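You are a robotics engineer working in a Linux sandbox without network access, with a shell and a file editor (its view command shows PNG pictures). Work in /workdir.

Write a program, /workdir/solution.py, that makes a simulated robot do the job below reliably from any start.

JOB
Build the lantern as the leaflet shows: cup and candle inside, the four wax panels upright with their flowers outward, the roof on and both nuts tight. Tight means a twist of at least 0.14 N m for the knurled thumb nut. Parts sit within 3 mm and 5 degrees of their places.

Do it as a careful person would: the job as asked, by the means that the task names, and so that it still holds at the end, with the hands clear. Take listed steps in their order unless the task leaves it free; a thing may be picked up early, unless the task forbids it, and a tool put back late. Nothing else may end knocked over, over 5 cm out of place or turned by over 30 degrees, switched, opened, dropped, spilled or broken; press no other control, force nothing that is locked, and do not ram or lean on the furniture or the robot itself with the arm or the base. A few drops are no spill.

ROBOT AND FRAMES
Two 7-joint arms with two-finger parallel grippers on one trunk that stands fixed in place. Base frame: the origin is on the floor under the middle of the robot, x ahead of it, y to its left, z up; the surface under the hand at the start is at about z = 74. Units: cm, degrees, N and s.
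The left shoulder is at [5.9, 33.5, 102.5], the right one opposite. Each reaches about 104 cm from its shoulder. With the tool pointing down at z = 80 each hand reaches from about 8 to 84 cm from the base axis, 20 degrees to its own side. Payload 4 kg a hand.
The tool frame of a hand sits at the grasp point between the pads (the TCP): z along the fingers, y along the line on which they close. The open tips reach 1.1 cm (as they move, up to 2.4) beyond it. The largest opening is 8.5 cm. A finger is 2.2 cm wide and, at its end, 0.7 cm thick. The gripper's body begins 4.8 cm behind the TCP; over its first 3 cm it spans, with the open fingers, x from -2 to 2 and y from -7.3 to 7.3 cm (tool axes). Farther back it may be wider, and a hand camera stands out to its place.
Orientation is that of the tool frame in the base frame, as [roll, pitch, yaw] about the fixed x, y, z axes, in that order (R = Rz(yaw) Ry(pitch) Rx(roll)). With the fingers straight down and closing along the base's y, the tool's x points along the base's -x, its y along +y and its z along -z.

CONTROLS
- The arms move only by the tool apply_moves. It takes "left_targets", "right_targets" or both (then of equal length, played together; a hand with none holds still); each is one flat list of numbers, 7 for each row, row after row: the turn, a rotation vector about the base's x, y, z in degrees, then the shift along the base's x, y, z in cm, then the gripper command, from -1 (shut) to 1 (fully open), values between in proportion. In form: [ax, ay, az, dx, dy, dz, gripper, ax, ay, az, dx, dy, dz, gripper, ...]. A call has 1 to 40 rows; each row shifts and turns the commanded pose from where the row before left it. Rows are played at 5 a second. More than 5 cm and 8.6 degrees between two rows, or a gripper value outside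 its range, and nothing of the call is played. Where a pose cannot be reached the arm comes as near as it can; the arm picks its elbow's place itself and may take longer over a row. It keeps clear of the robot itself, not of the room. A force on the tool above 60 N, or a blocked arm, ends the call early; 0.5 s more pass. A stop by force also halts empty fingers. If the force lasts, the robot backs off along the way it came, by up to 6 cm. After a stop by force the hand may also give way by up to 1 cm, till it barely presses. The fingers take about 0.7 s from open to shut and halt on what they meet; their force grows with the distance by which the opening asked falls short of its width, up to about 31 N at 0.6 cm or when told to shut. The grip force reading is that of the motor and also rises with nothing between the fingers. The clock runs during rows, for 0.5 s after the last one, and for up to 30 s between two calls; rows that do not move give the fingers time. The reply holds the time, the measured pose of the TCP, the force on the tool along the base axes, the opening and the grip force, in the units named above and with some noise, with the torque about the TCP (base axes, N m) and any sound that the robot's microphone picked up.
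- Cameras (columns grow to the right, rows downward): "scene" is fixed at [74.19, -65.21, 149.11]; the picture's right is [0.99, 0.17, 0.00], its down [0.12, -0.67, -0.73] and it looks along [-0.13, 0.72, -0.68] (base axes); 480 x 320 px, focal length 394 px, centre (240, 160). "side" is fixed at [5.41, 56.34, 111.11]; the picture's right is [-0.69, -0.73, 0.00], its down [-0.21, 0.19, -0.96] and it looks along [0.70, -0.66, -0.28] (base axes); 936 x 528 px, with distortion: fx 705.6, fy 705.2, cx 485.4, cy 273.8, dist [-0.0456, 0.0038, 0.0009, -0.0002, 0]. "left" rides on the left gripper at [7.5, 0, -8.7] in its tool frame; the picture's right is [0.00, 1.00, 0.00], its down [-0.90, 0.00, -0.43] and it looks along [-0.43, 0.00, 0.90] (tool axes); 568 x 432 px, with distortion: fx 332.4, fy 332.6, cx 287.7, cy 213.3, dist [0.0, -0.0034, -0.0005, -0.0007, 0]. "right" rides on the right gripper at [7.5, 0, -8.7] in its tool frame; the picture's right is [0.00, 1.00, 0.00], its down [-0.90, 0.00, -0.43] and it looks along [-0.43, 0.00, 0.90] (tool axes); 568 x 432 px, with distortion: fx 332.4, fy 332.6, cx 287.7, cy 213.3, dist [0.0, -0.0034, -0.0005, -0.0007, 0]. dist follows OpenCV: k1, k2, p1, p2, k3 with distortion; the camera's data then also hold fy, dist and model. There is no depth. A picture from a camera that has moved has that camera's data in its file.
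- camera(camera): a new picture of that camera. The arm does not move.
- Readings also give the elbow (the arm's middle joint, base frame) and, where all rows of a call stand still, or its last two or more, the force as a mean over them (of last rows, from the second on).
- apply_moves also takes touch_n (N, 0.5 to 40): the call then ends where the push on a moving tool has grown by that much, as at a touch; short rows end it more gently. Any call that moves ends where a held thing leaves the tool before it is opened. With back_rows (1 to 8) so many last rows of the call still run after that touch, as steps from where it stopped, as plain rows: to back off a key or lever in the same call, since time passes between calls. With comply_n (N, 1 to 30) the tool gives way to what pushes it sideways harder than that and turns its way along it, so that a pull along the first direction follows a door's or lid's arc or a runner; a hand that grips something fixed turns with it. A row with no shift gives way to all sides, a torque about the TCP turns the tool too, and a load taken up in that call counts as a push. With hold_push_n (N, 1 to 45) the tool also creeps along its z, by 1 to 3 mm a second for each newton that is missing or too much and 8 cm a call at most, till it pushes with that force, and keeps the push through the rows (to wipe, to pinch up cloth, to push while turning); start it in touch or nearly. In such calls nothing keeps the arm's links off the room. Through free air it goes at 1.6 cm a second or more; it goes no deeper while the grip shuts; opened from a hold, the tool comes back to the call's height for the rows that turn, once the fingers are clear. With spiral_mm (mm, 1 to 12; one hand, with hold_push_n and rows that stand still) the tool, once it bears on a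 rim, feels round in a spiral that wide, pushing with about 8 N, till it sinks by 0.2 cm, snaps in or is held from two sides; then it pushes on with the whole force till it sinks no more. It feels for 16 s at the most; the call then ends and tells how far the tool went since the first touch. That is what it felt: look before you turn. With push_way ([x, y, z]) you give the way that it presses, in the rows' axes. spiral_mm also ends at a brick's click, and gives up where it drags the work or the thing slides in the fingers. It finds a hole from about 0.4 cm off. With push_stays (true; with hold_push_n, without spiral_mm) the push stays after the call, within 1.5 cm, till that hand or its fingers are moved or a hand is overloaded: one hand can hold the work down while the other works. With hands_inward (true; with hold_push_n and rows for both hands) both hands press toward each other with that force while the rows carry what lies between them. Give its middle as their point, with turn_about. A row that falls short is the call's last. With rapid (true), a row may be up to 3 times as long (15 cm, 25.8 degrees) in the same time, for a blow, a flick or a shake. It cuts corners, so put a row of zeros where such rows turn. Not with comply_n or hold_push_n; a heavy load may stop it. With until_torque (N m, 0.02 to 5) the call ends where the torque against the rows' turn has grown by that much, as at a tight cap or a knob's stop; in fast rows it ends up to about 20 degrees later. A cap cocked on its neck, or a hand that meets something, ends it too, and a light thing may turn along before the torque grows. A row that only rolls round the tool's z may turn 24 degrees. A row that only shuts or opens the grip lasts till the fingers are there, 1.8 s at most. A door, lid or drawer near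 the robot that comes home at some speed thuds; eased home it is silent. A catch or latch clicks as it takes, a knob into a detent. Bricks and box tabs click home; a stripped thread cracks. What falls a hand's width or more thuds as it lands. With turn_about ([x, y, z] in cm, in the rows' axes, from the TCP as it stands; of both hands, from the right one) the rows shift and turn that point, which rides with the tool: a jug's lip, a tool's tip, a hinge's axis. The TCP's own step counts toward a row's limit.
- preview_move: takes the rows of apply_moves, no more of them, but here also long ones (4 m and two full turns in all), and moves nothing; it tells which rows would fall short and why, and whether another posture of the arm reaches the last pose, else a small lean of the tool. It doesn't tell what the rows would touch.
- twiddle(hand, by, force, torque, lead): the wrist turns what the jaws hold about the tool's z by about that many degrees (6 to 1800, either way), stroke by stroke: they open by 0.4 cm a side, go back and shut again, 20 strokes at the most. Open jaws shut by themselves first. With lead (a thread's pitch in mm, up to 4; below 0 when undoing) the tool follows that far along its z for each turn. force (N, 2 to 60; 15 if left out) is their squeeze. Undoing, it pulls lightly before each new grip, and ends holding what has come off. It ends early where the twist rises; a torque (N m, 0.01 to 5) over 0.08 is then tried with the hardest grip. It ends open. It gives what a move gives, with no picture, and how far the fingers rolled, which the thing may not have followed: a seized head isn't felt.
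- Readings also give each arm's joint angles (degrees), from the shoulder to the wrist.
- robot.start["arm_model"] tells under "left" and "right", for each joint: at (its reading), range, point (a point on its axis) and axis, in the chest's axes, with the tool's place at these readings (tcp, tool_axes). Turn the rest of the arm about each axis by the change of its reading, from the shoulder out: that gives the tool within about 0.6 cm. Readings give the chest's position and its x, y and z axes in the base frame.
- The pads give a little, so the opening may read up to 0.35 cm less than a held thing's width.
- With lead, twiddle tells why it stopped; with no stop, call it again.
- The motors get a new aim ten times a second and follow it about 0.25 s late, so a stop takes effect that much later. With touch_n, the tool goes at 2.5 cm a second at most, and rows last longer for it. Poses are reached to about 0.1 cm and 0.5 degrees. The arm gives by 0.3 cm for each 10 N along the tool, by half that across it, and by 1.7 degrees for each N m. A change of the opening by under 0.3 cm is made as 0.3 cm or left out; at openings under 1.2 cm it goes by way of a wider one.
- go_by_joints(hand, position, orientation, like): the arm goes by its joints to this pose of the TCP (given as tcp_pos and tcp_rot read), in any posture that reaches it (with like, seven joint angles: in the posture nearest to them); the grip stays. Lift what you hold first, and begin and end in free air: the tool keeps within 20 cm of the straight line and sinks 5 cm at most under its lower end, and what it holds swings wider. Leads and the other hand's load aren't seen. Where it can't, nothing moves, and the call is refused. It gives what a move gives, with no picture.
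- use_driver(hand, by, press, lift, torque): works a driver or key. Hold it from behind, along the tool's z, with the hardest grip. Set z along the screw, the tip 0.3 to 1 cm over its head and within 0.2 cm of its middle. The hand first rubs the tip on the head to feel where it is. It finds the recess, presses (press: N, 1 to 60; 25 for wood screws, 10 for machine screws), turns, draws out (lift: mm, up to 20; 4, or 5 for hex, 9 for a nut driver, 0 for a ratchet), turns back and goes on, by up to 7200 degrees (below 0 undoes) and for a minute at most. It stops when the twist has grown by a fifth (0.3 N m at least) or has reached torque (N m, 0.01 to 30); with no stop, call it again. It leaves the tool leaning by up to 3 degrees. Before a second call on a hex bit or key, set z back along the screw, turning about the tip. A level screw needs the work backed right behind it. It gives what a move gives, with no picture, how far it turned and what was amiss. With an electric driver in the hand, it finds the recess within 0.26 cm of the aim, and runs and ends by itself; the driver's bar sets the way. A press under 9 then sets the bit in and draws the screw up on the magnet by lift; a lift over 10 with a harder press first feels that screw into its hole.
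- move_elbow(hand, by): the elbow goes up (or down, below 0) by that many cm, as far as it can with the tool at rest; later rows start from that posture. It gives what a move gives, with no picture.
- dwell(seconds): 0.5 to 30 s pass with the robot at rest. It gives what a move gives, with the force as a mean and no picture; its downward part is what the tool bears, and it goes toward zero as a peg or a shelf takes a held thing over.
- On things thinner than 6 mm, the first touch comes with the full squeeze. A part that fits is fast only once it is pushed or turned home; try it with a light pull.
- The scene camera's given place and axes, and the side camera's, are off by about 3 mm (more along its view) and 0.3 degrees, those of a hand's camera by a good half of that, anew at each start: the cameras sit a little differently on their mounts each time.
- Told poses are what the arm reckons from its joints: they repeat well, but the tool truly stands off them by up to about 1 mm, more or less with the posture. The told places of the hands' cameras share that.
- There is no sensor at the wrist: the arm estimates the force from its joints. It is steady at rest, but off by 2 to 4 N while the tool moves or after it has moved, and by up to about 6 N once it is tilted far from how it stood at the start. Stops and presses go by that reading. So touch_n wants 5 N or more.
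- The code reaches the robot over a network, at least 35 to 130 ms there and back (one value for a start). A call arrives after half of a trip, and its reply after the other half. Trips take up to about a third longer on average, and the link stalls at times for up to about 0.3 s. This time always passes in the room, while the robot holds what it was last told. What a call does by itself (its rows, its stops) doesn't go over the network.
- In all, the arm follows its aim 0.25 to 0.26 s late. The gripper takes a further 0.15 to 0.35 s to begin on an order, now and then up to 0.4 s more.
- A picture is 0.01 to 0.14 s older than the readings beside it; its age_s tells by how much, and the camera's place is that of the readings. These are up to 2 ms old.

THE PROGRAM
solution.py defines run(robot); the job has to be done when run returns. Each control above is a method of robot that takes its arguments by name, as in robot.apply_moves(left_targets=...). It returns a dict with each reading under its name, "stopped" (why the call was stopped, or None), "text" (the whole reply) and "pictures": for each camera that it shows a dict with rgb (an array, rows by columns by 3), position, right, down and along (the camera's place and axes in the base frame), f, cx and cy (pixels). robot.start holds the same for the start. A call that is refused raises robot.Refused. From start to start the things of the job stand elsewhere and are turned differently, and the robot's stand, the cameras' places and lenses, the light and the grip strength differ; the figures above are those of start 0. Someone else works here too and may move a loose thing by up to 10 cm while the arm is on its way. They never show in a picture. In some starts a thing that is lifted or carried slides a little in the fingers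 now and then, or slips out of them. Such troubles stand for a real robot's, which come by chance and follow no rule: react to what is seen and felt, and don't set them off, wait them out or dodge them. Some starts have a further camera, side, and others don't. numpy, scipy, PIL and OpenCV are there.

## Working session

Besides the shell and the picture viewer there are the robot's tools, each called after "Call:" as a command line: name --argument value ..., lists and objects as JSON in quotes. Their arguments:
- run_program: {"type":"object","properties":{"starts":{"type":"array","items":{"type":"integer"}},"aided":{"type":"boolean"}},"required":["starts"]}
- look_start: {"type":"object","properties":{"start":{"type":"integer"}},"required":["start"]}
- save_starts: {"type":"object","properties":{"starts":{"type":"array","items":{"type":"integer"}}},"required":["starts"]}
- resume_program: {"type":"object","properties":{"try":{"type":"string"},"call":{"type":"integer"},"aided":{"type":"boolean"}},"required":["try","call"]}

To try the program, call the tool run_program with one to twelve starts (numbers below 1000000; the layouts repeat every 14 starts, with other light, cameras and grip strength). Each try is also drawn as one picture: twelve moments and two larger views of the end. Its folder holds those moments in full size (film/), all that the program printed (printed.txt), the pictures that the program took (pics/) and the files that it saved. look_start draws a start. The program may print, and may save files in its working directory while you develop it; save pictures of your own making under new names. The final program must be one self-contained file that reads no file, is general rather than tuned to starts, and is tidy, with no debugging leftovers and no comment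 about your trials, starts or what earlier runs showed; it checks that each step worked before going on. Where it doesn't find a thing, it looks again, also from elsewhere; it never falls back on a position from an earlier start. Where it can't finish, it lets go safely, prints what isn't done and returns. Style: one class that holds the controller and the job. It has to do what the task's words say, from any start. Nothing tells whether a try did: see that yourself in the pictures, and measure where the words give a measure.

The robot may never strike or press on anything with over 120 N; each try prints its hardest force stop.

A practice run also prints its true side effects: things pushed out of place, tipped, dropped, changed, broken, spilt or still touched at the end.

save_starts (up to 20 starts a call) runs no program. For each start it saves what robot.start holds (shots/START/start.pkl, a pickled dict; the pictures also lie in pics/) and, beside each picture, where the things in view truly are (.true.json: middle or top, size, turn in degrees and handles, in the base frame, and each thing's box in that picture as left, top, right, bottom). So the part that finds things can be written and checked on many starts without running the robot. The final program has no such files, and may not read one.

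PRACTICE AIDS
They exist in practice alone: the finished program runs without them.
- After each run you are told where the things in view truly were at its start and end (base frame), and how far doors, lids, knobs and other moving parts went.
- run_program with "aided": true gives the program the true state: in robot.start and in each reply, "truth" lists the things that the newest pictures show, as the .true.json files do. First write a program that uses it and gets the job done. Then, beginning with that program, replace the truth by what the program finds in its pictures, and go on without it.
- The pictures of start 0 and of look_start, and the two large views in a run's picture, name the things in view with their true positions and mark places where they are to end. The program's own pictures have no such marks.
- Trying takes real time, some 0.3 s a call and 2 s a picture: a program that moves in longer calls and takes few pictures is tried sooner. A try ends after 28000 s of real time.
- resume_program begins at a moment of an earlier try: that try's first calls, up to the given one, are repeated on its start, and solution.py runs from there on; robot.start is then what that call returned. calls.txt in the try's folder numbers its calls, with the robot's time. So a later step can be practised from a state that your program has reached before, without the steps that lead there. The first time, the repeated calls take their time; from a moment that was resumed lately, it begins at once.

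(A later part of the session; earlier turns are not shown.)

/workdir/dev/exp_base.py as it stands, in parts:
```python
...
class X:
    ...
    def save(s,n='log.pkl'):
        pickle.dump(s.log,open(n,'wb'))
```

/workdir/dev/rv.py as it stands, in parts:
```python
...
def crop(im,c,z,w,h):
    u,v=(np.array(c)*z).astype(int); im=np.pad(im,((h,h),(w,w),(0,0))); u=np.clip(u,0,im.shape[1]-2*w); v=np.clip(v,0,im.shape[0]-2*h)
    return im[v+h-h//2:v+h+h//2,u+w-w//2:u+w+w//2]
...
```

Call:
run_program --starts '[304,305,306,307,308,309,310,311,312,313,314,315]'

```text
start 304: the program ran to its end; ended at 828 s after 286 calls; force stops 0; side effects: none; picture: runs/040_start304/film.png
truly, at the start (base frame, cm): lantern frame middle [69.5, 10.2, 79.0], turned -56.0 degrees; candle cup middle [63.2, -0.3, 75.1], turned 58.0 degrees; votive candle middle [72.3, -19.8, 76.7], turned -61.0 degrees; flower wax panel middle [51.7, 19.2, 78.2], turned -58.0 degrees; flower wax panel middle [55.8, 21.8, 78.2], turned -58.0 degrees; flower wax panel middle [59.8, 24.3, 78.2], turned -58.0 degrees; flower wax panel middle [63.9, 26.9, 78.2], turned -58.0 degrees; lantern roof middle [87.9, -5.8, 76.3], turned -56.0 degrees; knurled thumb nut middle [49.1, 1.6, 74.8], turned -13.0 degrees; knurled thumb nut middle [81.3, 4.2, 74.8], turned -36.0 degrees; slotted panel block middle [57.8, 23.0, 75.0], turned -58.0 degrees; lantern leaflet middle [86.7, 27.8, 87.3], turned -52.0 degrees
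truly, at the end (base frame, cm): lantern frame middle [64.0, 12.3, 79.0], turned -55.0 degrees; candle cup middle [64.1, 12.3, 76.0], turned 49.0 degrees; votive candle middle [64.2, 12.2, 77.8], turned -85.0 degrees; flower wax panel middle [66.5, 8.7, 79.0], turned 35.0 degrees; flower wax panel middle [60.4, 9.8, 79.0], turned -55.0 degrees; flower wax panel middle [67.6, 14.9, 79.0], turned 125.0 degrees; flower wax panel middle [61.5, 15.9, 79.0], turned -145.0 degrees; lantern roof middle [64.1, 12.3, 85.0], turned -55.0 degrees; knurled thumb nut middle [57.6, 13.4, 83.8], turned -65.0 degrees; knurled thumb nut middle [70.5, 11.2, 83.8], turned -24.0 degrees; slotted panel block middle [57.8, 23.0, 75.0], turned -58.0 degrees
The lantern is built.

start 305: the program ran to its end; ended at 785 s after 265 calls; force stops 0; side effects: none; picture: runs/040_start305/film.png
truly, at the start (base frame, cm): lantern frame middle [67.7, 5.3, 79.0], turned -129.0 degrees; candle cup middle [80.1, -8.3, 75.1], turned 64.0 degrees; votive candle middle [57.6, -13.8, 76.7], turned 85.0 degrees; flower wax panel middle [40.2, -1.7, 78.2], turned -36.0 degrees; flower wax panel middle [43.0, 2.2, 78.2], turned -36.0 degrees; flower wax panel middle [45.9, 6.0, 78.2], turned -36.0 degrees; flower wax panel middle [48.7, 9.9, 78.2], turned -36.0 degrees; lantern roof middle [72.3, -28.7, 76.3], turned -138.0 degrees; knurled thumb nut middle [56.6, -6.3, 74.8], turned 98.0 degrees; knurled thumb nut middle [69.2, -8.1, 74.8], turned -153.0 degrees; slotted panel block middle [44.5, 4.1, 75.0], turned -36.0 degrees; lantern leaflet middle [77.1, 25.7, 87.3], turned -51.0 degrees
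truly, at the end (base frame, cm): lantern frame middle [60.7, 4.1, 79.0], turned -115.0 degrees; candle cup middle [60.7, 4.1, 76.0], turned 69.0 degrees; votive candle middle [60.7, 4.2, 77.8], turned 135.0 degrees; flower wax panel middle [62.5, 8.0, 79.0], turned 155.0 degrees; flower wax panel middle [64.7, 2.2, 79.0], turned 65.0 degrees; flower wax panel middle [56.8, 6.0, 79.0], turned -115.0 degrees; flower wax panel middle [58.9, 0.1, 79.0], turned -25.0 degrees; lantern roof middle [60.8, 4.1, 85.0], turned -115.0 degrees; knurled thumb nut middle [58.5, 10.2, 83.8], turned 153.0 degrees; knurled thumb nut middle [63.0, -2.0, 83.8], turned -97.0 degrees; lantern leaflet middle [77.1, 25.7, 87.3], turned -51.0 degrees; slotted panel block middle [44.5, 4.1, 75.0], turned -36.0 degrees
The lantern is built.

start 306: the program ran to its end; ended at 917 s after 320 calls; force stops 0; side effects: none; picture: runs/040_start306/film.png
truly, at the start (base frame, cm): lantern frame middle [70.5, 1.1, 79.0], turned 30.0 degrees; candle cup middle [86.8, -17.9, 75.1], turned -159.0 degrees; votive candle middle [55.2, -7.3, 76.7], turned -57.0 degrees; flower wax panel middle [50.6, 13.1, 78.2], turned -36.0 degrees; flower wax panel middle [53.4, 17.0, 78.2], turned -36.0 degrees; flower wax panel middle [56.3, 20.8, 78.2], turned -36.0 degrees; flower wax panel middle [59.1, 24.7, 78.2], turned -36.0 degrees; lantern roof middle [90.3, -4.4, 76.3], turned -28.0 degrees; knurled thumb nut middle [56.6, -13.4, 74.8], turned 119.0 degrees; knurled thumb nut middle [71.9, -15.5, 74.8], turned 112.0 degrees; slotted panel block middle [54.8, 18.9, 75.0], turned -36.0 degrees; lantern leaflet middle [81.4, 30.2, 87.3], turned -51.0 degrees
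truly, at the end (base frame, cm): lantern frame middle [60.8, 4.2, 79.0], turned 45.0 degrees; candle cup middle [60.8, 4.3, 76.0], turned -144.0 degrees; votive candle middle [60.8, 4.2, 77.8], turned 3.0 degrees; flower wax panel middle [57.7, 1.1, 79.0], turned -45.0 degrees; flower wax panel middle [63.8, 1.1, 79.0], turned 45.0 degrees; flower wax panel middle [63.9, 7.4, 79.0], turned 135.0 degrees; flower wax panel middle [57.8, 7.3, 79.0], turned -135.0 degrees; lantern roof middle [60.8, 4.2, 85.0], turned 45.0 degrees; knurled thumb nut middle [60.7, -2.3, 83.8], turned 117.0 degrees; knurled thumb nut middle [60.8, 10.7, 83.8], turned 171.0 degrees; slotted panel block middle [54.8, 18.9, 75.0], turned -36.0 degrees; lantern leaflet middle [81.4, 30.2, 87.3], turned -51.0 degrees
Setback: the nut 2 is no longer where it was.
The lantern is built.

start 307: the program ran to its end; ended at 818 s after 267 calls; force stops 0; side effects: none; picture: runs/040_start307/film.png
truly, at the start (base frame, cm): lantern frame middle [56.1, -13.9, 79.0], turned 39.0 degrees; candle cup middle [72.4, -7.3, 75.1], turned 3.0 degrees; votive candle middle [61.3, -1.6, 76.7], turned 10.0 degrees; flower wax panel middle [40.0, 3.4, 78.2], turned -56.0 degrees; flower wax panel middle [44.0, 6.0, 78.2], turned -56.0 degrees; flower wax panel middle [48.0, 8.7, 78.2], turned -56.0 degrees; flower wax panel middle [52.0, 11.4, 78.2], turned -56.0 degrees; lantern roof middle [74.1, -21.6, 76.3], turned 131.0 degrees; knurled thumb nut middle [70.9, 12.7, 74.8], turned -162.0 degrees; knurled thumb nut middle [48.6, 25.9, 74.8], turned 2.0 degrees; slotted panel block middle [46.0, 7.4, 75.0], turned -56.0 degrees; lantern leaflet middle [82.6, 24.5, 87.3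], turned -50.0 degrees
truly, at the end (base frame, cm): lantern frame middle [56.0, -13.9, 79.0], turned 39.0 degrees; candle cup middle [56.1, -13.8, 76.0], turned 42.0 degrees; votive candle middle [56.1, -13.8, 77.8], turned 19.0 degrees; flower wax panel middle [52.6, -16.6, 79.0], turned -51.0 degrees; flower wax panel middle [58.8, -17.3, 79.0], turned 39.0 degrees; flower wax panel middle [53.2, -10.4, 79.0], turned -141.0 degrees; flower wax panel middle [59.5, -11.1, 79.0], turned 129.0 degrees; lantern roof middle [56.1, -13.8, 85.0], turned 39.0 degrees; knurled thumb nut middle [55.3, -20.3, 83.8], turned 154.0 degrees; knurled thumb nut middle [56.8, -7.4, 83.8], turned -61.0 degrees; slotted panel block middle [46.0, 7.4, 75.0], turned -56.0 degrees; lantern leaflet middle [82.6, 24.5, 87.3], turned -50.0 degrees
The lantern is built.

start 308: the program ran to its end; ended at 888 s after 310 calls; force stops 0; side effects: none; picture: runs/040_start308/film.png
truly, at the start (base frame, cm): lantern frame middle [67.8, 8.8, 79.0], turned -160.0 degrees; candle cup middle [64.6, -17.5, 75.1], turned 61.0 degrees; votive candle middle [71.1, -21.1, 76.7], turned -114.0 degrees; flower wax panel middle [51.1, 16.0, 78.2], turned -40.0 degrees; flower wax panel middle [54.1, 19.6, 78.2], turned -40.0 degrees; flower wax panel middle [57.2, 23.3, 78.2], turned -40.0 degrees; flower wax panel middle [60.3, 27.0, 78.2], turned -40.0 degrees; lantern roof middle [83.4, -9.5, 76.3], turned -53.0 degrees; knurled thumb nut middle [59.7, -4.6, 74.8], turned 74.0 degrees; knurled thumb nut middle [79.6, 0.6, 74.8], turned -45.0 degrees; slotted panel block middle [55.7, 21.5, 75.0], turned -40.0 degrees
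truly, at the end (base frame, cm): lantern frame middle [61.6, 5.5, 79.0], turned -132.0 degrees; candle cup middle [61.6, 5.5, 76.0], turned 109.0 degrees; votive candle middle [61.6, 5.5, 77.8], turned -81.0 degrees; flower wax panel middle [58.7, 2.2, 79.0], turned -42.0 degrees; flower wax panel middle [58.3, 8.3, 79.0], turned -132.0 degrees; flower wax panel middle [64.5, 8.7, 79.0], turned 138.0 degrees; flower wax panel middle [64.8, 2.5, 79.0], turned 48.0 degrees; lantern roof middle [61.6, 5.4, 85.0], turned -131.0 degrees; knurled thumb nut middle [61.2, 12.0, 83.8], turned 116.0 degrees; knurled thumb nut middle [62.0, -1.0, 83.8], turned 22.0 degrees; slotted panel block middle [55.7, 21.5, 75.0], turned -40.0 degrees; lantern leaflet middle [80.9, 29.8, 87.3], turned -40.0 degrees
The lantern is built.

start 309: the program ran to its end; ended at 805 s after 276 calls; force stops 0; side effects: none; picture: runs/040_start309/film.png
truly, at the start (base frame, cm): lantern frame middle [70.0, 4.1, 79.0], turned 109.0 degrees; candle cup middle [67.8, -17.2, 75.1], turned -165.0 degrees; votive candle middle [73.5, -12.5, 76.7], turned -127.0 degrees; flower wax panel middle [45.8, 6.6, 78.2], turned -37.0 degrees; flower wax panel middle [48.7, 10.5, 78.2], turned -37.0 degrees; flower wax panel middle [51.6, 14.3, 78.2], turned -37.0 degrees; flower wax panel middle [54.5, 18.1, 78.2], turned -37.0 degrees; lantern roof middle [88.5, -16.5, 76.3], turned 117.0 degrees; knurled thumb nut middle [76.2, -20.4, 74.8], turned -16.0 degrees; knurled thumb nut middle [51.5, -10.4, 74.8], turned -89.0 degrees; slotted panel block middle [50.2, 12.4, 75.0], turned -37.0 degrees
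truly, at the end (base frame, cm): lantern frame middle [57.8, -1.6, 79.0], turned 137.0 degrees; candle cup middle [57.7, -1.6, 76.0], turned -133.0 degrees; votive candle middle [57.8, -1.6, 77.8], turned -95.0 degrees; flower wax panel middle [60.8, 1.5, 79.0], turned 137.0 degrees; flower wax panel middle [61.0, -4.6, 79.0], turned 47.0 degrees; flower wax panel middle [54.9, -4.9, 79.0], turned -43.0 degrees; flower wax panel middle [54.5, 1.4, 79.0], turned -133.0 degrees; lantern roof middle [57.8, -1.6, 85.0], turned 137.0 degrees; knurled thumb nut middle [64.3, -1.4, 83.8], turned -12.0 degrees; knurled thumb nut middle [51.3, -1.9, 83.8], turned -144.0 degrees; slotted panel block middle [50.1, 12.3, 75.0], turned -37.0 degrees
The lantern is built.

start 310: the program ran to its end; ended at 1040 s after 382 calls; force stops 0; side effects: none; picture: runs/040_start310/film.png
truly, at the start (base frame, cm): lantern frame middle [56.0, 0.9, 79.0], turned 135.0 degrees; candle cup middle [62.3, 18.0, 75.1], turned 93.0 degrees; votive candle middle [54.0, -15.1, 76.7], turned 150.0 degrees; flower wax panel middle [39.8, 2.4, 78.2], turned -39.0 degrees; flower wax panel middle [42.8, 6.2, 78.2], turned -39.0 degrees; flower wax panel middle [45.8, 9.9, 78.2], turned -39.0 degrees; flower wax panel middle [48.8, 13.7, 78.2], turned -39.0 degrees; lantern roof middle [70.8, -4.2, 76.3], turned -139.0 degrees; knurled thumb nut middle [59.5, 26.9, 74.8], turned 136.0 degrees; knurled thumb nut middle [65.1, 5.2, 74.8], turned 59.0 degrees; slotted panel block middle [44.3, 8.0, 75.0], turned -39.0 degrees
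truly, at the end (base frame, cm): lantern frame middle [56.0, 0.9, 79.0], turned 135.0 degrees; candle cup middle [56.0, 0.9, 76.0], turned 63.0 degrees; votive candle middle [56.1, 0.9, 77.8], turned -179.0 degrees; flower wax panel middle [52.9, 4.0, 79.0], turned -135.0 degrees; flower wax panel middle [59.1, 4.0, 79.0], turned 135.0 degrees; flower wax panel middle [52.9, -2.2, 79.0], turned -45.0 degrees; flower wax panel middle [59.1, -2.3, 79.0], turned 45.0 degrees; lantern roof middle [56.1, 0.9, 85.0], turned 135.0 degrees; knurled thumb nut middle [49.5, 0.9, 83.8], turned 12.0 degrees; knurled thumb nut middle [62.5, 1.0, 83.8], turned -40.0 degrees; slotted panel block middle [44.3, 8.0, 75.0], turned -39.0 degrees
Setback: the nut 1 slipped out of the fingers.
The lantern is built.

start 311: the program ran to its end; ended at 842 s after 291 calls; force stops 0; side effects: none; picture: runs/040_start311/film.png
truly, at the start (base frame, cm): lantern frame middle [60.0, 0.0, 79.0], turned -58.0 degrees; candle cup middle [71.6, -29.1, 75.1], turned -77.0 degrees; votive candle middle [71.2, 5.1, 76.7], turned 126.0 degrees; flower wax panel middle [49.4, 10.0, 78.2], turned -28.0 degrees; flower wax panel middle [51.7, 14.3, 78.2], turned -28.0 degrees; flower wax panel middle [53.9, 18.5, 78.2], turned -28.0 degrees; flower wax panel middle [56.2, 22.8, 78.2], turned -28.0 degrees; lantern roof middle [79.3, -13.1, 76.3], turned 161.0 degrees; knurled thumb nut middle [34.5, 4.5, 74.8], turned 148.0 degrees; knurled thumb nut middle [46.3, -6.6, 74.8], turned -38.0 degrees; slotted panel block middle [52.8, 16.4, 75.0], turned -28.0 degrees; lantern leaflet middle [84.0, 20.3, 87.3], turned -50.0 degrees
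truly, at the end (base frame, cm): lantern frame middle [58.7, -0.2, 79.0], turned -44.0 degrees; candle cup middle [58.7, -0.2, 76.0], turned -22.0 degrees; votive candle middle [58.6, -0.1, 77.8], turned 38.0 degrees; flower wax panel middle [61.9, -3.3, 79.0], turned 46.0 degrees; flower wax panel middle [61.8, 2.9, 79.0], turned 136.0 degrees; flower wax panel middle [55.4, 2.8, 79.0], turned -134.0 degrees; flower wax panel middle [55.7, -3.4, 79.0], turned -43.0 degrees; lantern roof middle [58.7, -0.3, 85.0], turned 136.0 degrees; knurled thumb nut middle [65.2, 0.0, 83.8], turned 109.0 degrees; knurled thumb nut middle [52.2, -0.3, 83.8], turned 14.0 degrees; slotted panel block middle [52.8, 16.4, 75.0], turned -28.0 degrees; lantern leaflet middle [84.0, 20.3, 87.3], turned -50.0 degrees
The lantern is built.

start 312: the program ran to its end; ended at 1167 s after 457 calls; force stops 0; side effects: none; picture: runs/040_start312/film.png
truly, at the start (base frame, cm): lantern frame middle [66.9, 6.8, 79.0], turned 128.0 degrees; candle cup middle [66.1, -8.4, 75.1], turned 90.0 degrees; votive candle middle [74.9, -3.0, 76.7], turned 21.0 degrees; flower wax panel middle [46.4, 14.0, 78.2], turned -48.0 degrees; flower wax panel middle [50.0, 17.3, 78.2], turned -48.0 degrees; flower wax panel middle [53.5, 20.5, 78.2], turned -48.0 degrees; flower wax panel middle [57.1, 23.7, 78.2], turned -48.0 degrees; lantern roof middle [91.1, -4.8, 76.3], turned 160.0 degrees; knurled thumb nut middle [72.1, -22.2, 74.8], turned 72.0 degrees; knurled thumb nut middle [54.2, 5.1, 74.8], turned 155.0 degrees; slotted panel block middle [51.8, 18.9, 75.0], turned -48.0 degrees
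truly, at the end (base frame, cm): lantern frame middle [63.0, 10.3, 79.0], turned 128.0 degrees; candle cup middle [63.0, 10.3, 76.0], turned 83.0 degrees; votive candle middle [63.0, 10.2, 77.8], turned 29.0 degrees; flower wax panel middle [60.3, 13.8, 79.0], turned -143.0 degrees; flower wax panel middle [66.5, 13.0, 79.0], turned 128.0 degrees; flower wax panel middle [59.5, 7.7, 79.0], turned -52.0 degrees; flower wax panel middle [65.6, 6.8, 79.0], turned 38.0 degrees; lantern roof middle [63.0, 10.3, 85.0], turned 128.0 degrees; knurled thumb nut middle [69.4, 9.5, 83.8], turned -124.0 degrees; knurled thumb nut middle [56.5, 11.1, 83.8], turned -150.0 degrees; slotted panel block middle [51.8, 18.9, 75.0], turned -48.0 degrees
Setback: the nut 1 slipped out of the fingers.
The lantern is built.

start 313: the program ran to its end; ended at 780 s after 264 calls; force stops 0; side effects: none; picture: runs/040_start313/film.png
truly, at the start (base frame, cm): lantern frame middle [58.8, -5.4, 79.0], turned 166.0 degrees; candle cup middle [74.8, -13.4, 75.1], turned -21.0 degrees; votive candle middle [81.3, -10.0, 76.7], turned 125.0 degrees; flower wax panel middle [42.1, 5.1, 78.2], turned -62.0 degrees; flower wax panel middle [46.4, 7.4, 78.2], turned -62.0 degrees; flower wax panel middle [50.6, 9.6, 78.2], turned -62.0 degrees; flower wax panel middle [54.9, 11.8, 78.2], turned -62.0 degrees; lantern roof middle [70.9, -33.4, 76.3], turned -38.0 degrees; knurled thumb nut middle [57.7, -21.9, 74.8], turned 84.0 degrees; knurled thumb nut middle [36.5, -2.3, 74.8], turned 171.0 degrees; slotted panel block middle [48.5, 8.5, 75.0], turned -62.0 degrees
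truly, at the end (base frame, cm): lantern frame middle [58.7, -5.4, 79.0], turned 166.0 degrees; candle cup middle [58.8, -5.4, 76.0], turned -50.0 degrees; votive candle middle [58.8, -5.4, 77.8], turned 96.0 degrees; flower wax panel middle [59.7, -1.1, 79.0], turned 166.0 degrees; flower wax panel middle [57.7, -9.7, 79.0], turned -14.0 degrees; flower wax panel middle [62.9, -6.5, 79.0], turned 76.0 degrees; flower wax panel middle [54.4, -4.3, 79.0], turned -104.0 degrees; lantern roof middle [58.7, -5.4, 85.0], turned -14.0 degrees; knurled thumb nut middle [53.2, -8.7, 83.8], turned 31.0 degrees; knurled thumb nut middle [64.3, -2.0, 83.8], turned 89.0 degrees; slotted panel block middle [48.5, 8.4, 75.0], turned -62.0 degrees
The lantern is built.

start 314: the program ran to its end; ended at 797 s after 266 calls; force stops 0; side effects: none; picture: runs/040_start314/film.png
truly, at the start (base frame, cm): lantern frame middle [59.8, 3.0, 79.0], turned -142.0 degrees; candle cup middle [70.6, -33.9, 75.1], turned 144.0 degrees; votive candle middle [55.1, -9.6, 76.7], turned 21.0 degrees; flower wax panel middle [46.4, 7.8, 78.2], turned -37.0 degrees; flower wax panel middle [49.3, 11.7, 78.2], turned -37.0 degrees; flower wax panel middle [52.2, 15.5, 78.2], turned -37.0 degrees; flower wax panel middle [55.0, 19.4, 78.2], turned -37.0 degrees; lantern roof middle [74.1, -11.3, 76.3], turned -90.0 degrees; knurled thumb nut middle [52.6, -15.1, 74.8], turned -120.0 degrees; knurled thumb nut middle [66.5, -23.7, 74.8], turned -75.0 degrees; slotted panel block middle [50.7, 13.6, 75.0], turned -37.0 degrees; lantern leaflet middle [78.9, 19.3, 87.3], turned -45.0 degrees
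truly, at the end (base frame, cm): lantern frame middle [59.8, 3.0, 79.0], turned -142.0 degrees; candle cup middle [59.9, 3.1, 76.0], turned -177.0 degrees; votive candle middle [59.9, 3.1, 77.8], turned 30.0 degrees; flower wax panel middle [62.6, -0.4, 79.0], turned 38.0 degrees; flower wax panel middle [57.2, 6.5, 79.0], turned -141.0 degrees; flower wax panel middle [63.3, 5.7, 79.0], turned 128.0 degrees; flower wax panel middle [56.4, 0.3, 79.0], turned -52.0 degrees; lantern roof middle [59.9, 3.0, 85.0], turned -142.0 degrees; knurled thumb nut middle [60.6, 9.5, 83.8], turned -120.0 degrees; knurled thumb nut middle [59.1, -3.4, 83.8], turned -80.0 degrees; slotted panel block middle [50.7, 13.6, 75.0], turned -37.0 degrees; lantern leaflet middle [78.9, 19.3, 87.3], turned -45.0 degrees
The lantern is built.

start 315: the program ran to its end; ended at 868 s after 299 calls; force stops 0; side effects: none; picture: runs/040_start315/film.png
truly, at the start (base frame, cm): lantern frame middle [73.3, 15.5, 79.0], turned 173.0 degrees; candle cup middle [61.2, -9.4, 75.1], turned 131.0 degrees; votive candle middle [56.1, 6.5, 76.7], turned 137.0 degrees; flower wax panel middle [47.2, 15.6, 78.2], turned -55.0 degrees; flower wax panel middle [51.1, 18.4, 78.2], turned -55.0 degrees; flower wax panel middle [55.1, 21.2, 78.2], turned -55.0 degrees; flower wax panel middle [59.0, 23.9, 78.2], turned -55.0 degrees; lantern roof middle [86.8, -3.5, 76.3], turned -44.0 degrees; knurled thumb nut middle [92.3, 4.7, 74.8], turned -58.0 degrees; knurled thumb nut middle [69.5, -4.5, 74.8], turned 137.0 degrees; slotted panel block middle [53.1, 19.8, 75.0], turned -55.0 degrees
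truly, at the end (base frame, cm): lantern frame middle [67.7, 29.5, 79.0], turned -143.0 degrees; candle cup middle [67.7, 29.6, 76.0], turned -163.0 degrees; votive candle middle [67.8, 29.6, 77.8], turned -156.0 degrees; flower wax panel middle [65.1, 33.0, 79.0], turned -144.0 degrees; flower wax panel middle [71.2, 32.1, 79.0], turned 127.0 degrees; flower wax panel middle [70.4, 26.0, 79.0], turned 37.0 degrees; flower wax panel middle [64.1, 26.9, 79.0], turned -53.0 degrees; lantern roof middle [67.7, 29.6, 85.0], turned 37.0 degrees; knurled thumb nut middle [68.6, 35.9, 83.8], turned 15.0 degrees; knurled thumb nut middle [66.7, 23.1, 83.8], turned 87.0 degrees; slotted panel block middle [53.0, 19.8, 75.0], turned -55.0 degrees
The lantern is built.
```

```bash
cd /workdir && grep -l UNEXPECTED runs/040*/log.txt; ls runs/040_start315/film; python - <<'E'
from PIL import Image
im=Image.open('runs/040_start315/film.png'); print(im.size)
w,h=im.size
im.crop((0,int(h*0.55),w,h)).resize((1400,int(1400*(h-int(h*0.55))/w))).save('/tmp/a.png')
E
```

```text
00_0s.png
01_25s.png
02_70s.png
03_96s.png
04_124s.png
05_157s.png
06_213s.png
07_264s.png
08_331s.png
09_416s.png
10_736s.png
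11_868s.png
(1280, 1000)
```

View /tmp/a.png

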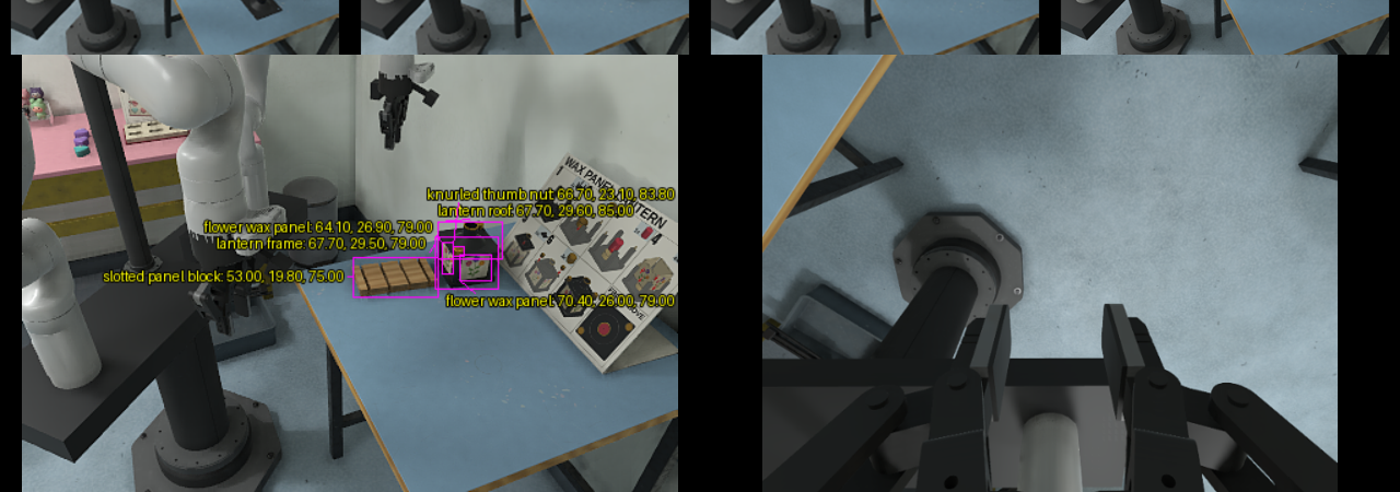

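Call:
run_program --starts '[316,317,318,319,320,321,322,323,324,325,326,327]'

```text
start 316: the program ran to its end; ended at 810 s after 278 calls; force stops 0; side effects: none; picture: runs/041_start316/film.png
truly, at the start (base frame, cm): lantern frame middle [66.2, 1.8, 79.0], turned 83.0 degrees; candle cup middle [41.9, 6.2, 75.1], turned 57.0 degrees; votive candle middle [72.1, -22.9, 76.7], turned -30.0 degrees; flower wax panel middle [45.3, 15.9, 78.2], turned -43.0 degrees; flower wax panel middle [48.5, 19.4, 78.2], turned -43.0 degrees; flower wax panel middle [51.8, 22.9, 78.2], turned -43.0 degrees; flower wax panel middle [55.1, 26.4, 78.2], turned -43.0 degrees; lantern roof middle [84.1, -4.1, 76.3], turned -153.0 degrees; knurled thumb nut middle [71.8, 13.5, 74.8], turned -114.0 degrees; knurled thumb nut middle [60.6, 12.0, 74.8], turned 73.0 degrees; slotted panel block middle [50.2, 21.2, 75.0], turned -43.0 degrees; lantern leaflet middle [88.8, 24.3, 87.3], turned -48.0 degrees
truly, at the end (base frame, cm): lantern frame middle [57.8, 1.0, 79.0], turned 83.0 degrees; candle cup middle [57.8, 1.0, 76.0], turned 125.0 degrees; votive candle middle [57.9, 1.1, 77.8], turned -52.0 degrees; flower wax panel middle [57.3, -3.4, 79.0], turned -7.0 degrees; flower wax panel middle [58.4, 5.3, 79.0], turned 173.0 degrees; flower wax panel middle [62.1, 0.4, 79.0], turned 82.0 degrees; flower wax panel middle [53.4, 1.5, 79.0], turned -98.0 degrees; lantern roof middle [57.8, 1.0, 85.0], turned -97.0 degrees; knurled thumb nut middle [53.8, 6.1, 83.8], turned -134.0 degrees; knurled thumb nut middle [61.7, -4.2, 83.8], turned -17.0 degrees; slotted panel block middle [50.2, 21.2, 75.0], turned -43.0 degrees
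The lantern is built.

start 317: the program ran to its end; ended at 1147 s after 447 calls; force stops 0; side effects: none; picture: runs/041_start317/film.png
truly, at the start (base frame, cm): lantern frame middle [61.0, -22.5, 79.0], turned -133.0 degrees; candle cup middle [59.9, -6.6, 75.1], turned 62.0 degrees; votive candle middle [63.1, 6.4, 76.7], turned 1.0 degrees; flower wax panel middle [39.1, 11.1, 78.2], turned -73.0 degrees; flower wax panel middle [43.7, 12.5, 78.2], turned -73.0 degrees; flower wax panel middle [48.3, 13.8, 78.2], turned -73.0 degrees; flower wax panel middle [52.9, 15.2, 78.2], turned -73.0 degrees; lantern roof middle [74.9, -14.1, 76.3], turned -110.0 degrees; knurled thumb nut middle [64.9, -0.5, 74.8], turned 128.0 degrees; knurled thumb nut middle [54.4, -3.7, 74.8], turned 168.0 degrees; slotted panel block middle [46.0, 13.2, 75.0], turned -73.0 degrees; lantern leaflet middle [80.1, 18.0, 87.3], turned -39.0 degrees
truly, at the end (base frame, cm): lantern frame middle [43.3, -6.8, 79.0], turned -132.0 degrees; candle cup middle [43.4, -6.8, 76.0], turned 110.0 degrees; votive candle middle [43.4, -6.8, 77.8], turned -12.0 degrees; flower wax panel middle [46.2, -3.5, 79.0], turned 138.0 degrees; flower wax panel middle [40.0, -3.9, 79.0], turned -132.0 degrees; flower wax panel middle [46.5, -9.8, 79.0], turned 48.0 degrees; flower wax panel middle [40.4, -10.0, 79.0], turned -42.0 degrees; lantern roof middle [43.4, -6.8, 85.0], turned -132.0 degrees; knurled thumb nut middle [43.0, -0.3, 83.8], turned 118.0 degrees; knurled thumb nut middle [43.6, -13.3, 83.8], turned 164.0 degrees; slotted panel block middle [46.1, 13.1, 75.0], turned -73.0 degrees; lantern leaflet middle [80.1, 18.0, 87.3], turned -39.0 degrees
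Setback: the panel 2 slipped out of the fingers.
Setback: the panel 2 slipped out of the fingers.
The lantern is built.

start 318: the program ran to its end; ended at 818 s after 292 calls; force stops 0; side effects: none; picture: runs/041_start318/film.png
truly, at the start (base frame, cm): lantern frame middle [69.5, 10.2, 79.0], turned -56.0 degrees; candle cup middle [63.2, -0.3, 75.1], turned 58.0 degrees; votive candle middle [72.3, -19.8, 76.7], turned -61.0 degrees; flower wax panel middle [51.7, 19.2, 78.2], turned -58.0 degrees; flower wax panel middle [55.8, 21.8, 78.2], turned -58.0 degrees; flower wax panel middle [59.8, 24.3, 78.2], turned -58.0 degrees; flower wax panel middle [63.9, 26.9, 78.2], turned -58.0 degrees; lantern roof middle [87.9, -5.8, 76.3], turned -56.0 degrees; knurled thumb nut middle [49.1, 1.6, 74.8], turned -13.0 degrees; knurled thumb nut middle [81.3, 4.2, 74.8], turned -36.0 degrees; slotted panel block middle [57.8, 23.0, 75.0], turned -58.0 degrees
truly, at the end (base frame, cm): lantern frame middle [63.9, 12.3, 79.0], turned -56.0 degrees; candle cup middle [63.9, 12.3, 76.0], turned 48.0 degrees; votive candle middle [64.0, 12.3, 77.8], turned -86.0 degrees; flower wax panel middle [60.3, 9.9, 79.0], turned -56.0 degrees; flower wax panel middle [66.3, 8.7, 79.0], turned 34.0 degrees; flower wax panel middle [61.3, 16.0, 79.0], turned -146.0 degrees; flower wax panel middle [67.6, 14.7, 79.0], turned 124.0 degrees; lantern roof middle [64.0, 12.3, 85.0], turned -56.0 degrees; knurled thumb nut middle [57.5, 13.6, 83.8], turned -71.0 degrees; knurled thumb nut middle [70.3, 11.1, 83.8], turned -23.0 degrees; slotted panel block middle [57.7, 23.0, 75.0], turned -57.0 degrees
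The lantern is built.

start 319: the program ran to its end; ended at 777 s after 264 calls; force stops 0; side effects: none; picture: runs/041_start319/film.png
truly, at the start (base frame, cm): lantern frame middle [67.7, 5.3, 79.0], turned -129.0 degrees; candle cup middle [80.1, -8.3, 75.1], turned 64.0 degrees; votive candle middle [57.6, -13.8, 76.7], turned 85.0 degrees; flower wax panel middle [40.2, -1.7, 78.2], turned -36.0 degrees; flower wax panel middle [43.0, 2.2, 78.2], turned -36.0 degrees; flower wax panel middle [45.9, 6.0, 78.2], turned -36.0 degrees; flower wax panel middle [48.7, 9.9, 78.2], turned -36.0 degrees; lantern roof middle [72.3, -28.7, 76.3], turned -138.0 degrees; knurled thumb nut middle [56.6, -6.3, 74.8], turned 98.0 degrees; knurled thumb nut middle [69.2, -8.1, 74.8], turned -153.0 degrees; slotted panel block middle [44.5, 4.1, 75.0], turned -36.0 degrees; lantern leaflet middle [77.1, 25.7, 87.3], turned -51.0 degrees
truly, at the end (base frame, cm): lantern frame middle [60.6, 4.1, 79.0], turned -116.0 degrees; candle cup middle [60.7, 4.2, 76.0], turned 143.0 degrees; votive candle middle [60.8, 4.2, 77.8], turned 133.0 degrees; flower wax panel middle [62.6, 8.1, 79.0], turned 154.0 degrees; flower wax panel middle [64.6, 2.1, 79.0], turned 64.0 degrees; flower wax panel middle [58.7, 0.1, 79.0], turned -26.0 degrees; flower wax panel middle [56.7, 6.1, 79.0], turned -116.0 degrees; lantern roof middle [60.7, 4.2, 85.0], turned -116.0 degrees; knurled thumb nut middle [58.5, 10.3, 83.8], turned 149.0 degrees; knurled thumb nut middle [62.8, -2.0, 83.8], turned -100.0 degrees; lantern leaflet middle [77.1, 25.7, 87.3], turned -51.0 degrees; slotted panel block middle [44.5, 4.1, 75.0], turned -36.0 degrees
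The lantern is built.

start 320: the program ran to its end; ended at 1022 s after 500 calls; force stops 0; side effects: none; picture: runs/041_start320/film.png
truly, at the start (base frame, cm): lantern frame middle [70.5, 1.1, 79.0], turned 30.0 degrees; candle cup middle [86.8, -17.9, 75.1], turned -159.0 degrees; votive candle middle [55.2, -7.3, 76.7], turned -57.0 degrees; flower wax panel middle [50.6, 13.1, 78.2], turned -36.0 degrees; flower wax panel middle [53.4, 17.0, 78.2], turned -36.0 degrees; flower wax panel middle [56.3, 20.8, 78.2], turned -36.0 degrees; flower wax panel middle [59.1, 24.7, 78.2], turned -36.0 degrees; lantern roof middle [90.3, -4.4, 76.3], turned -28.0 degrees; knurled thumb nut middle [56.6, -13.4, 74.8], turned 119.0 degrees; knurled thumb nut middle [71.9, -15.5, 74.8], turned 112.0 degrees; slotted panel block middle [54.8, 18.9, 75.0], turned -36.0 degrees
truly, at the end (base frame, cm): lantern frame middle [60.9, 4.1, 79.0], turned 44.0 degrees; candle cup middle [61.0, 4.1, 76.0], turned -130.0 degrees; votive candle middle [61.0, 4.1, 77.8], turned 2.0 degrees; flower wax panel middle [57.8, 1.0, 79.0], turned -45.0 degrees; flower wax panel middle [64.0, 1.1, 79.0], turned 44.0 degrees; flower wax panel middle [57.9, 7.3, 79.0], turned -136.0 degrees; flower wax panel middle [54.1, 18.1, 76.2], turned -36.0 degrees; lantern roof middle [90.3, -4.4, 76.3], turned -28.0 degrees; knurled thumb nut middle [56.6, -13.4, 74.8], turned 119.0 degrees; knurled thumb nut middle [71.9, -15.5, 74.8], turned 112.0 degrees; slotted panel block middle [54.9, 18.9, 75.0], turned -36.0 degrees; lantern leaflet middle [81.4, 30.2, 87.3], turned -51.0 degrees
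Setback: the panel 1 slipped out of the fingers.
Setback: stopped in row 1 (left hand): the held thing left the tool; the commanded pose is now the measured one.
Setback: the panel 3 slipped out of the fingers.
Setback: stopped in row 7 (left hand): the held thing left the tool; the commanded pose is now the measured one.
Setback: the panel 3 slipped out of the fingers.
Setback: the panel 3 was not found.
Setback: the panel 3 was not found.
Setback: the panel 3 was not found.
Setback: the panel 3 was not found.
Not done: panel 3, roof, nut 1, nut 2.

start 321: the program ran to its end; ended at 1475 s after 616 calls; force stops 0; side effects: none; picture: runs/041_start321/film.png
truly, at the start (base frame, cm): lantern frame middle [56.1, -13.9, 79.0], turned 39.0 degrees; candle cup middle [72.4, -7.3, 75.1], turned 3.0 degrees; votive candle middle [61.3, -1.6, 76.7], turned 10.0 degrees; flower wax panel middle [40.0, 3.4, 78.2], turned -56.0 degrees; flower wax panel middle [44.0, 6.0, 78.2], turned -56.0 degrees; flower wax panel middle [48.0, 8.7, 78.2], turned -56.0 degrees; flower wax panel middle [52.0, 11.4, 78.2], turned -56.0 degrees; lantern roof middle [74.1, -21.6, 76.3], turned 131.0 degrees; knurled thumb nut middle [70.9, 12.7, 74.8], turned -162.0 degrees; knurled thumb nut middle [48.6, 25.9, 74.8], turned 2.0 degrees; slotted panel block middle [46.0, 7.4, 75.0], turned -56.0 degrees; lantern leaflet middle [82.6, 24.5, 87.3], turned -50.0 degrees
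truly, at the end (base frame, cm): lantern frame middle [56.0, -13.8, 79.0], turned 39.0 degrees; candle cup middle [56.1, -13.8, 76.0], turned 107.0 degrees; votive candle middle [56.1, -13.7, 77.8], turned 20.0 degrees; flower wax panel middle [58.8, -17.2, 79.0], turned 39.0 degrees; flower wax panel middle [52.6, -16.5, 79.0], turned -51.0 degrees; flower wax panel middle [53.3, -10.4, 79.0], turned -141.0 degrees; flower wax panel middle [59.4, -11.0, 79.0], turned 129.0 degrees; lantern roof middle [56.1, -13.7, 85.0], turned -141.0 degrees; knurled thumb nut middle [55.3, -20.3, 83.8], turned -141.0 degrees; knurled thumb nut middle [56.7, -7.3, 83.8], turned -63.0 degrees; slotted panel block middle [45.9, 7.3, 75.0], turned -56.0 degrees; lantern leaflet middle [82.6, 24.5, 87.3], turned -50.0 degrees
Setback: the cup slipped out of the fingers.
Setback: the roof slipped out of the fingers.
Setback: the nut 1 slipped out of the fingers.
Setback: the upturned nut 1 slipped out of the fingers.
Setback: the nut 1 slipped out of the fingers.
The lantern is built.

start 322: the program ran to its end; ended at 915 s after 330 calls; force stops 0; side effects: none; picture: runs/041_start322/film.png
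truly, at the start (base frame, cm): lantern frame middle [67.8, 8.7, 79.0], turned -160.0 degrees; candle cup middle [64.6, -17.5, 75.1], turned 61.0 degrees; votive candle middle [71.1, -21.2, 76.7], turned -114.0 degrees; flower wax panel middle [51.1, 16.0, 78.2], turned -40.0 degrees; flower wax panel middle [54.1, 19.6, 78.2], turned -40.0 degrees; flower wax panel middle [57.2, 23.3, 78.2], turned -40.0 degrees; flower wax panel middle [60.3, 27.0, 78.2], turned -40.0 degrees; lantern roof middle [83.4, -9.5, 76.3], turned -53.0 degrees; knurled thumb nut middle [59.7, -4.6, 74.8], turned 74.0 degrees; knurled thumb nut middle [79.6, 0.6, 74.8], turned -45.0 degrees; slotted panel block middle [55.7, 21.5, 75.0], turned -40.0 degrees; lantern leaflet middle [80.9, 29.8, 87.3], turned -40.0 degrees
truly, at the end (base frame, cm): lantern frame middle [60.8, 6.5, 79.0], turned -132.0 degrees; candle cup middle [60.8, 6.6, 76.0], turned 108.0 degrees; votive candle middle [60.9, 6.6, 77.8], turned -74.0 degrees; flower wax panel middle [57.9, 3.3, 79.0], turned -42.0 degrees; flower wax panel middle [64.1, 3.6, 79.0], turned 48.0 degrees; flower wax panel middle [57.5, 9.4, 79.0], turned -132.0 degrees; flower wax panel middle [63.7, 9.8, 79.0], turned 138.0 degrees; lantern roof middle [60.8, 6.5, 85.0], turned -132.0 degrees; knurled thumb nut middle [60.4, 13.0, 83.8], turned 81.0 degrees; knurled thumb nut middle [61.1, 0.0, 83.8], turned 6.0 degrees; slotted panel block middle [55.7, 21.5, 75.0], turned -40.0 degrees; lantern leaflet middle [80.9, 29.8, 87.3], turned -40.0 degrees
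Setback: the candle is no longer where it was.
The lantern is built.

start 323: the program ran to its end; ended at 921 s after 340 calls; force stops 0; side effects: none; picture: runs/041_start323/film.png
truly, at the start (base frame, cm): lantern frame middle [70.0, 4.1, 79.0], turned 109.0 degrees; candle cup middle [67.8, -17.2, 75.1], turned -165.0 degrees; votive candle middle [73.5, -12.5, 76.7], turned -127.0 degrees; flower wax panel middle [45.8, 6.6, 78.2], turned -37.0 degrees; flower wax panel middle [48.7, 10.5, 78.2], turned -37.0 degrees; flower wax panel middle [51.6, 14.3, 78.2], turned -37.0 degrees; flower wax panel middle [54.5, 18.1, 78.2], turned -37.0 degrees; lantern roof middle [88.5, -16.5, 76.3], turned 117.0 degrees; knurled thumb nut middle [76.2, -20.4, 74.8], turned -16.0 degrees; knurled thumb nut middle [51.5, -10.4, 74.8], turned -89.0 degrees; slotted panel block middle [50.2, 12.4, 75.0], turned -37.0 degrees
truly, at the end (base frame, cm): lantern frame middle [57.8, -1.6, 79.0], turned 136.0 degrees; candle cup middle [57.8, -1.6, 76.0], turned -134.0 degrees; votive candle middle [57.9, -1.5, 77.8], turned -93.0 degrees; flower wax panel middle [61.0, -4.7, 79.0], turned 46.0 degrees; flower wax panel middle [54.5, 1.4, 79.0], turned -134.0 degrees; flower wax panel middle [60.8, 1.5, 79.0], turned 136.0 degrees; flower wax panel middle [54.7, -4.7, 79.0], turned -44.0 degrees; lantern roof middle [57.8, -1.6, 85.0], turned 136.0 degrees; knurled thumb nut middle [64.3, -1.5, 83.8], turned -7.0 degrees; knurled thumb nut middle [51.2, -1.8, 83.8], turned -39.0 degrees; slotted panel block middle [50.1, 12.3, 75.0], turned -37.0 degrees
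Setback: the cup slipped out of the fingers.
Setback: the roof slipped out of the fingers.
The lantern is built.

start 324: the program ran to its end; ended at 801 s after 266 calls; force stops 0; side effects: none; picture: runs/041_start324/film.png
truly, at the start (base frame, cm): lantern frame middle [56.0, 0.9, 79.0], turned 135.0 degrees; candle cup middle [62.3, 18.0, 75.1], turned 93.0 degrees; votive candle middle [54.0, -15.1, 76.7], turned 150.0 degrees; flower wax panel middle [39.8, 2.4, 78.2], turned -39.0 degrees; flower wax panel middle [42.8, 6.2, 78.2], turned -39.0 degrees; flower wax panel middle [45.8, 9.9, 78.2], turned -39.0 degrees; flower wax panel middle [48.8, 13.7, 78.2], turned -39.0 degrees; lantern roof middle [70.8, -4.2, 76.3], turned -139.0 degrees; knurled thumb nut middle [59.5, 26.9, 74.8], turned 136.0 degrees; knurled thumb nut middle [65.1, 5.2, 74.8], turned 59.0 degrees; slotted panel block middle [44.3, 8.0, 75.0], turned -39.0 degrees
truly, at the end (base frame, cm): lantern frame middle [56.0, 0.9, 79.0], turned 135.0 degrees; candle cup middle [56.1, 1.0, 76.0], turned 64.0 degrees; votive candle middle [56.1, 0.9, 77.8], turned -180.0 degrees; flower wax panel middle [59.1, 4.1, 79.0], turned 135.0 degrees; flower wax panel middle [53.0, 4.0, 79.0], turned -135.0 degrees; flower wax panel middle [59.2, -2.2, 79.0], turned 45.0 degrees; flower wax panel middle [53.0, -2.2, 79.0], turned -45.0 degrees; lantern roof middle [56.1, 0.9, 85.0], turned 135.0 degrees; knurled thumb nut middle [49.5, 0.9, 83.8], turned 65.0 degrees; knurled thumb nut middle [62.6, 1.0, 83.8], turned -17.0 degrees; slotted panel block middle [44.3, 8.0, 75.0], turned -39.0 degrees
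The lantern is built.

start 325: the program ran to its end; ended at 1356 s after 528 calls; force stops 0; side effects: none; picture: runs/041_start325/film.png
truly, at the start (base frame, cm): lantern frame middle [60.0, 0.0, 79.0], turned -58.0 degrees; candle cup middle [71.6, -29.1, 75.1], turned -77.0 degrees; votive candle middle [71.2, 5.1, 76.7], turned 126.0 degrees; flower wax panel middle [49.4, 10.0, 78.2], turned -28.0 degrees; flower wax panel middle [51.7, 14.3, 78.2], turned -28.0 degrees; flower wax panel middle [53.9, 18.5, 78.2], turned -28.0 degrees; flower wax panel middle [56.2, 22.8, 78.2], turned -28.0 degrees; lantern roof middle [79.3, -13.1, 76.3], turned 161.0 degrees; knurled thumb nut middle [34.5, 4.5, 74.8], turned 148.0 degrees; knurled thumb nut middle [46.3, -6.6, 74.8], turned -38.0 degrees; slotted panel block middle [52.8, 16.4, 75.0], turned -28.0 degrees
truly, at the end (base frame, cm): lantern frame middle [56.8, -2.0, 79.0], turned -57.0 degrees; candle cup middle [56.8, -1.9, 76.0], turned -44.0 degrees; votive candle middle [56.8, -2.0, 77.8], turned 85.0 degrees; flower wax panel middle [59.1, -5.7, 79.0], turned 33.0 degrees; flower wax panel middle [60.4, 0.3, 79.0], turned 123.0 degrees; flower wax panel middle [54.4, 1.7, 79.0], turned -147.0 degrees; flower wax panel middle [53.1, -4.4, 79.0], turned -57.0 degrees; lantern roof middle [56.8, -2.1, 85.0], turned 123.0 degrees; knurled thumb nut middle [50.4, -0.6, 83.8], turned 109.0 degrees; knurled thumb nut middle [63.1, -3.4, 83.8], turned 161.0 degrees; slotted panel block middle [52.8, 16.4, 75.0], turned -28.0 degrees; lantern leaflet middle [84.0, 20.3, 87.3], turned -50.0 degrees
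Setback: the nut 1 slipped out of the fingers.
Setback: the toppled nut 1 slipped out of the fingers.
Setback: the upturned nut 1 slipped out of the fingers.
The lantern is built.

start 326: the program ran to its end; ended at 1029 s after 382 calls; force stops 0; side effects: none; picture: runs/041_start326/film.png
truly, at the start (base frame, cm): lantern frame middle [66.9, 6.8, 79.0], turned 128.0 degrees; candle cup middle [66.1, -8.4, 75.1], turned 90.0 degrees; votive candle middle [74.9, -3.0, 76.7], turned 21.0 degrees; flower wax panel middle [46.4, 14.0, 78.2], turned -48.0 degrees; flower wax panel middle [50.0, 17.3, 78.2], turned -48.0 degrees; flower wax panel middle [53.5, 20.5, 78.2], turned -48.0 degrees; flower wax panel middle [57.1, 23.7, 78.2], turned -48.0 degrees; lantern roof middle [91.1, -4.8, 76.3], turned 160.0 degrees; knurled thumb nut middle [72.1, -22.2, 74.8], turned 72.0 degrees; knurled thumb nut middle [54.2, 5.1, 74.8], turned 155.0 degrees; slotted panel block middle [51.8, 18.9, 75.0], turned -48.0 degrees
truly, at the end (base frame, cm): lantern frame middle [63.1, 10.4, 79.0], turned 128.0 degrees; candle cup middle [63.1, 10.4, 76.0], turned 83.0 degrees; votive candle middle [63.2, 10.4, 77.8], turned -60.0 degrees; flower wax panel middle [65.8, 6.9, 79.0], turned 38.0 degrees; flower wax panel middle [59.6, 7.6, 79.0], turned -52.0 degrees; flower wax panel middle [66.5, 13.0, 79.0], turned 128.0 degrees; flower wax panel middle [60.4, 13.8, 79.0], turned -142.0 degrees; lantern roof middle [63.1, 10.3, 85.0], turned 127.0 degrees; knurled thumb nut middle [69.5, 9.5, 83.8], turned 41.0 degrees; knurled thumb nut middle [56.6, 11.2, 83.8], turned -152.0 degrees; slotted panel block middle [51.7, 18.9, 75.0], turned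 -48.0 degrees
Setback: the candle is no longer where it was.
The lantern is built.

start 327: the program ran to its end; ended at 809 s after 274 calls; force stops 0; side effects: none; picture: runs/041_start327/film.png
truly, at the start (base frame, cm): lantern frame middle [58.8, -5.4, 79.0], turned 166.0 degrees; candle cup middle [74.8, -13.4, 75.1], turned -21.0 degrees; votive candle middle [81.3, -10.0, 76.7], turned 125.0 degrees; flower wax panel middle [42.1, 5.1, 78.2], turned -62.0 degrees; flower wax panel middle [46.4, 7.4, 78.2], turned -62.0 degrees; flower wax panel middle [50.6, 9.6, 78.2], turned -62.0 degrees; flower wax panel middle [54.9, 11.8, 78.2], turned -62.0 degrees; lantern roof middle [70.9, -33.4, 76.3], turned -38.0 degrees; knurled thumb nut middle [57.7, -21.9, 74.8], turned 84.0 degrees; knurled thumb nut middle [36.5, -2.3, 74.8], turned 171.0 degrees; slotted panel block middle [48.5, 8.5, 75.0], turned -62.0 degrees
truly, at the end (base frame, cm): lantern frame middle [58.7, -5.4, 79.0], turned 166.0 degrees; candle cup middle [58.7, -5.4, 76.0], turned -43.0 degrees; votive candle middle [58.8, -5.4, 77.8], turned 96.0 degrees; flower wax panel middle [59.8, -1.1, 79.0], turned 166.0 degrees; flower wax panel middle [63.0, -6.5, 79.0], turned 76.0 degrees; flower wax panel middle [54.4, -4.3, 79.0], turned -104.0 degrees; flower wax panel middle [57.6, -9.6, 79.0], turned -14.0 degrees; lantern roof middle [58.8, -5.4, 85.0], turned -14.0 degrees; knurled thumb nut middle [53.2, -8.7, 83.8], turned 29.0 degrees; knurled thumb nut middle [64.3, -2.0, 83.8], turned 89.0 degrees; slotted panel block middle [48.4, 8.4, 75.0], turned -62.0 degrees
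Setback: the cup is no longer where it was.
The lantern is built.
```

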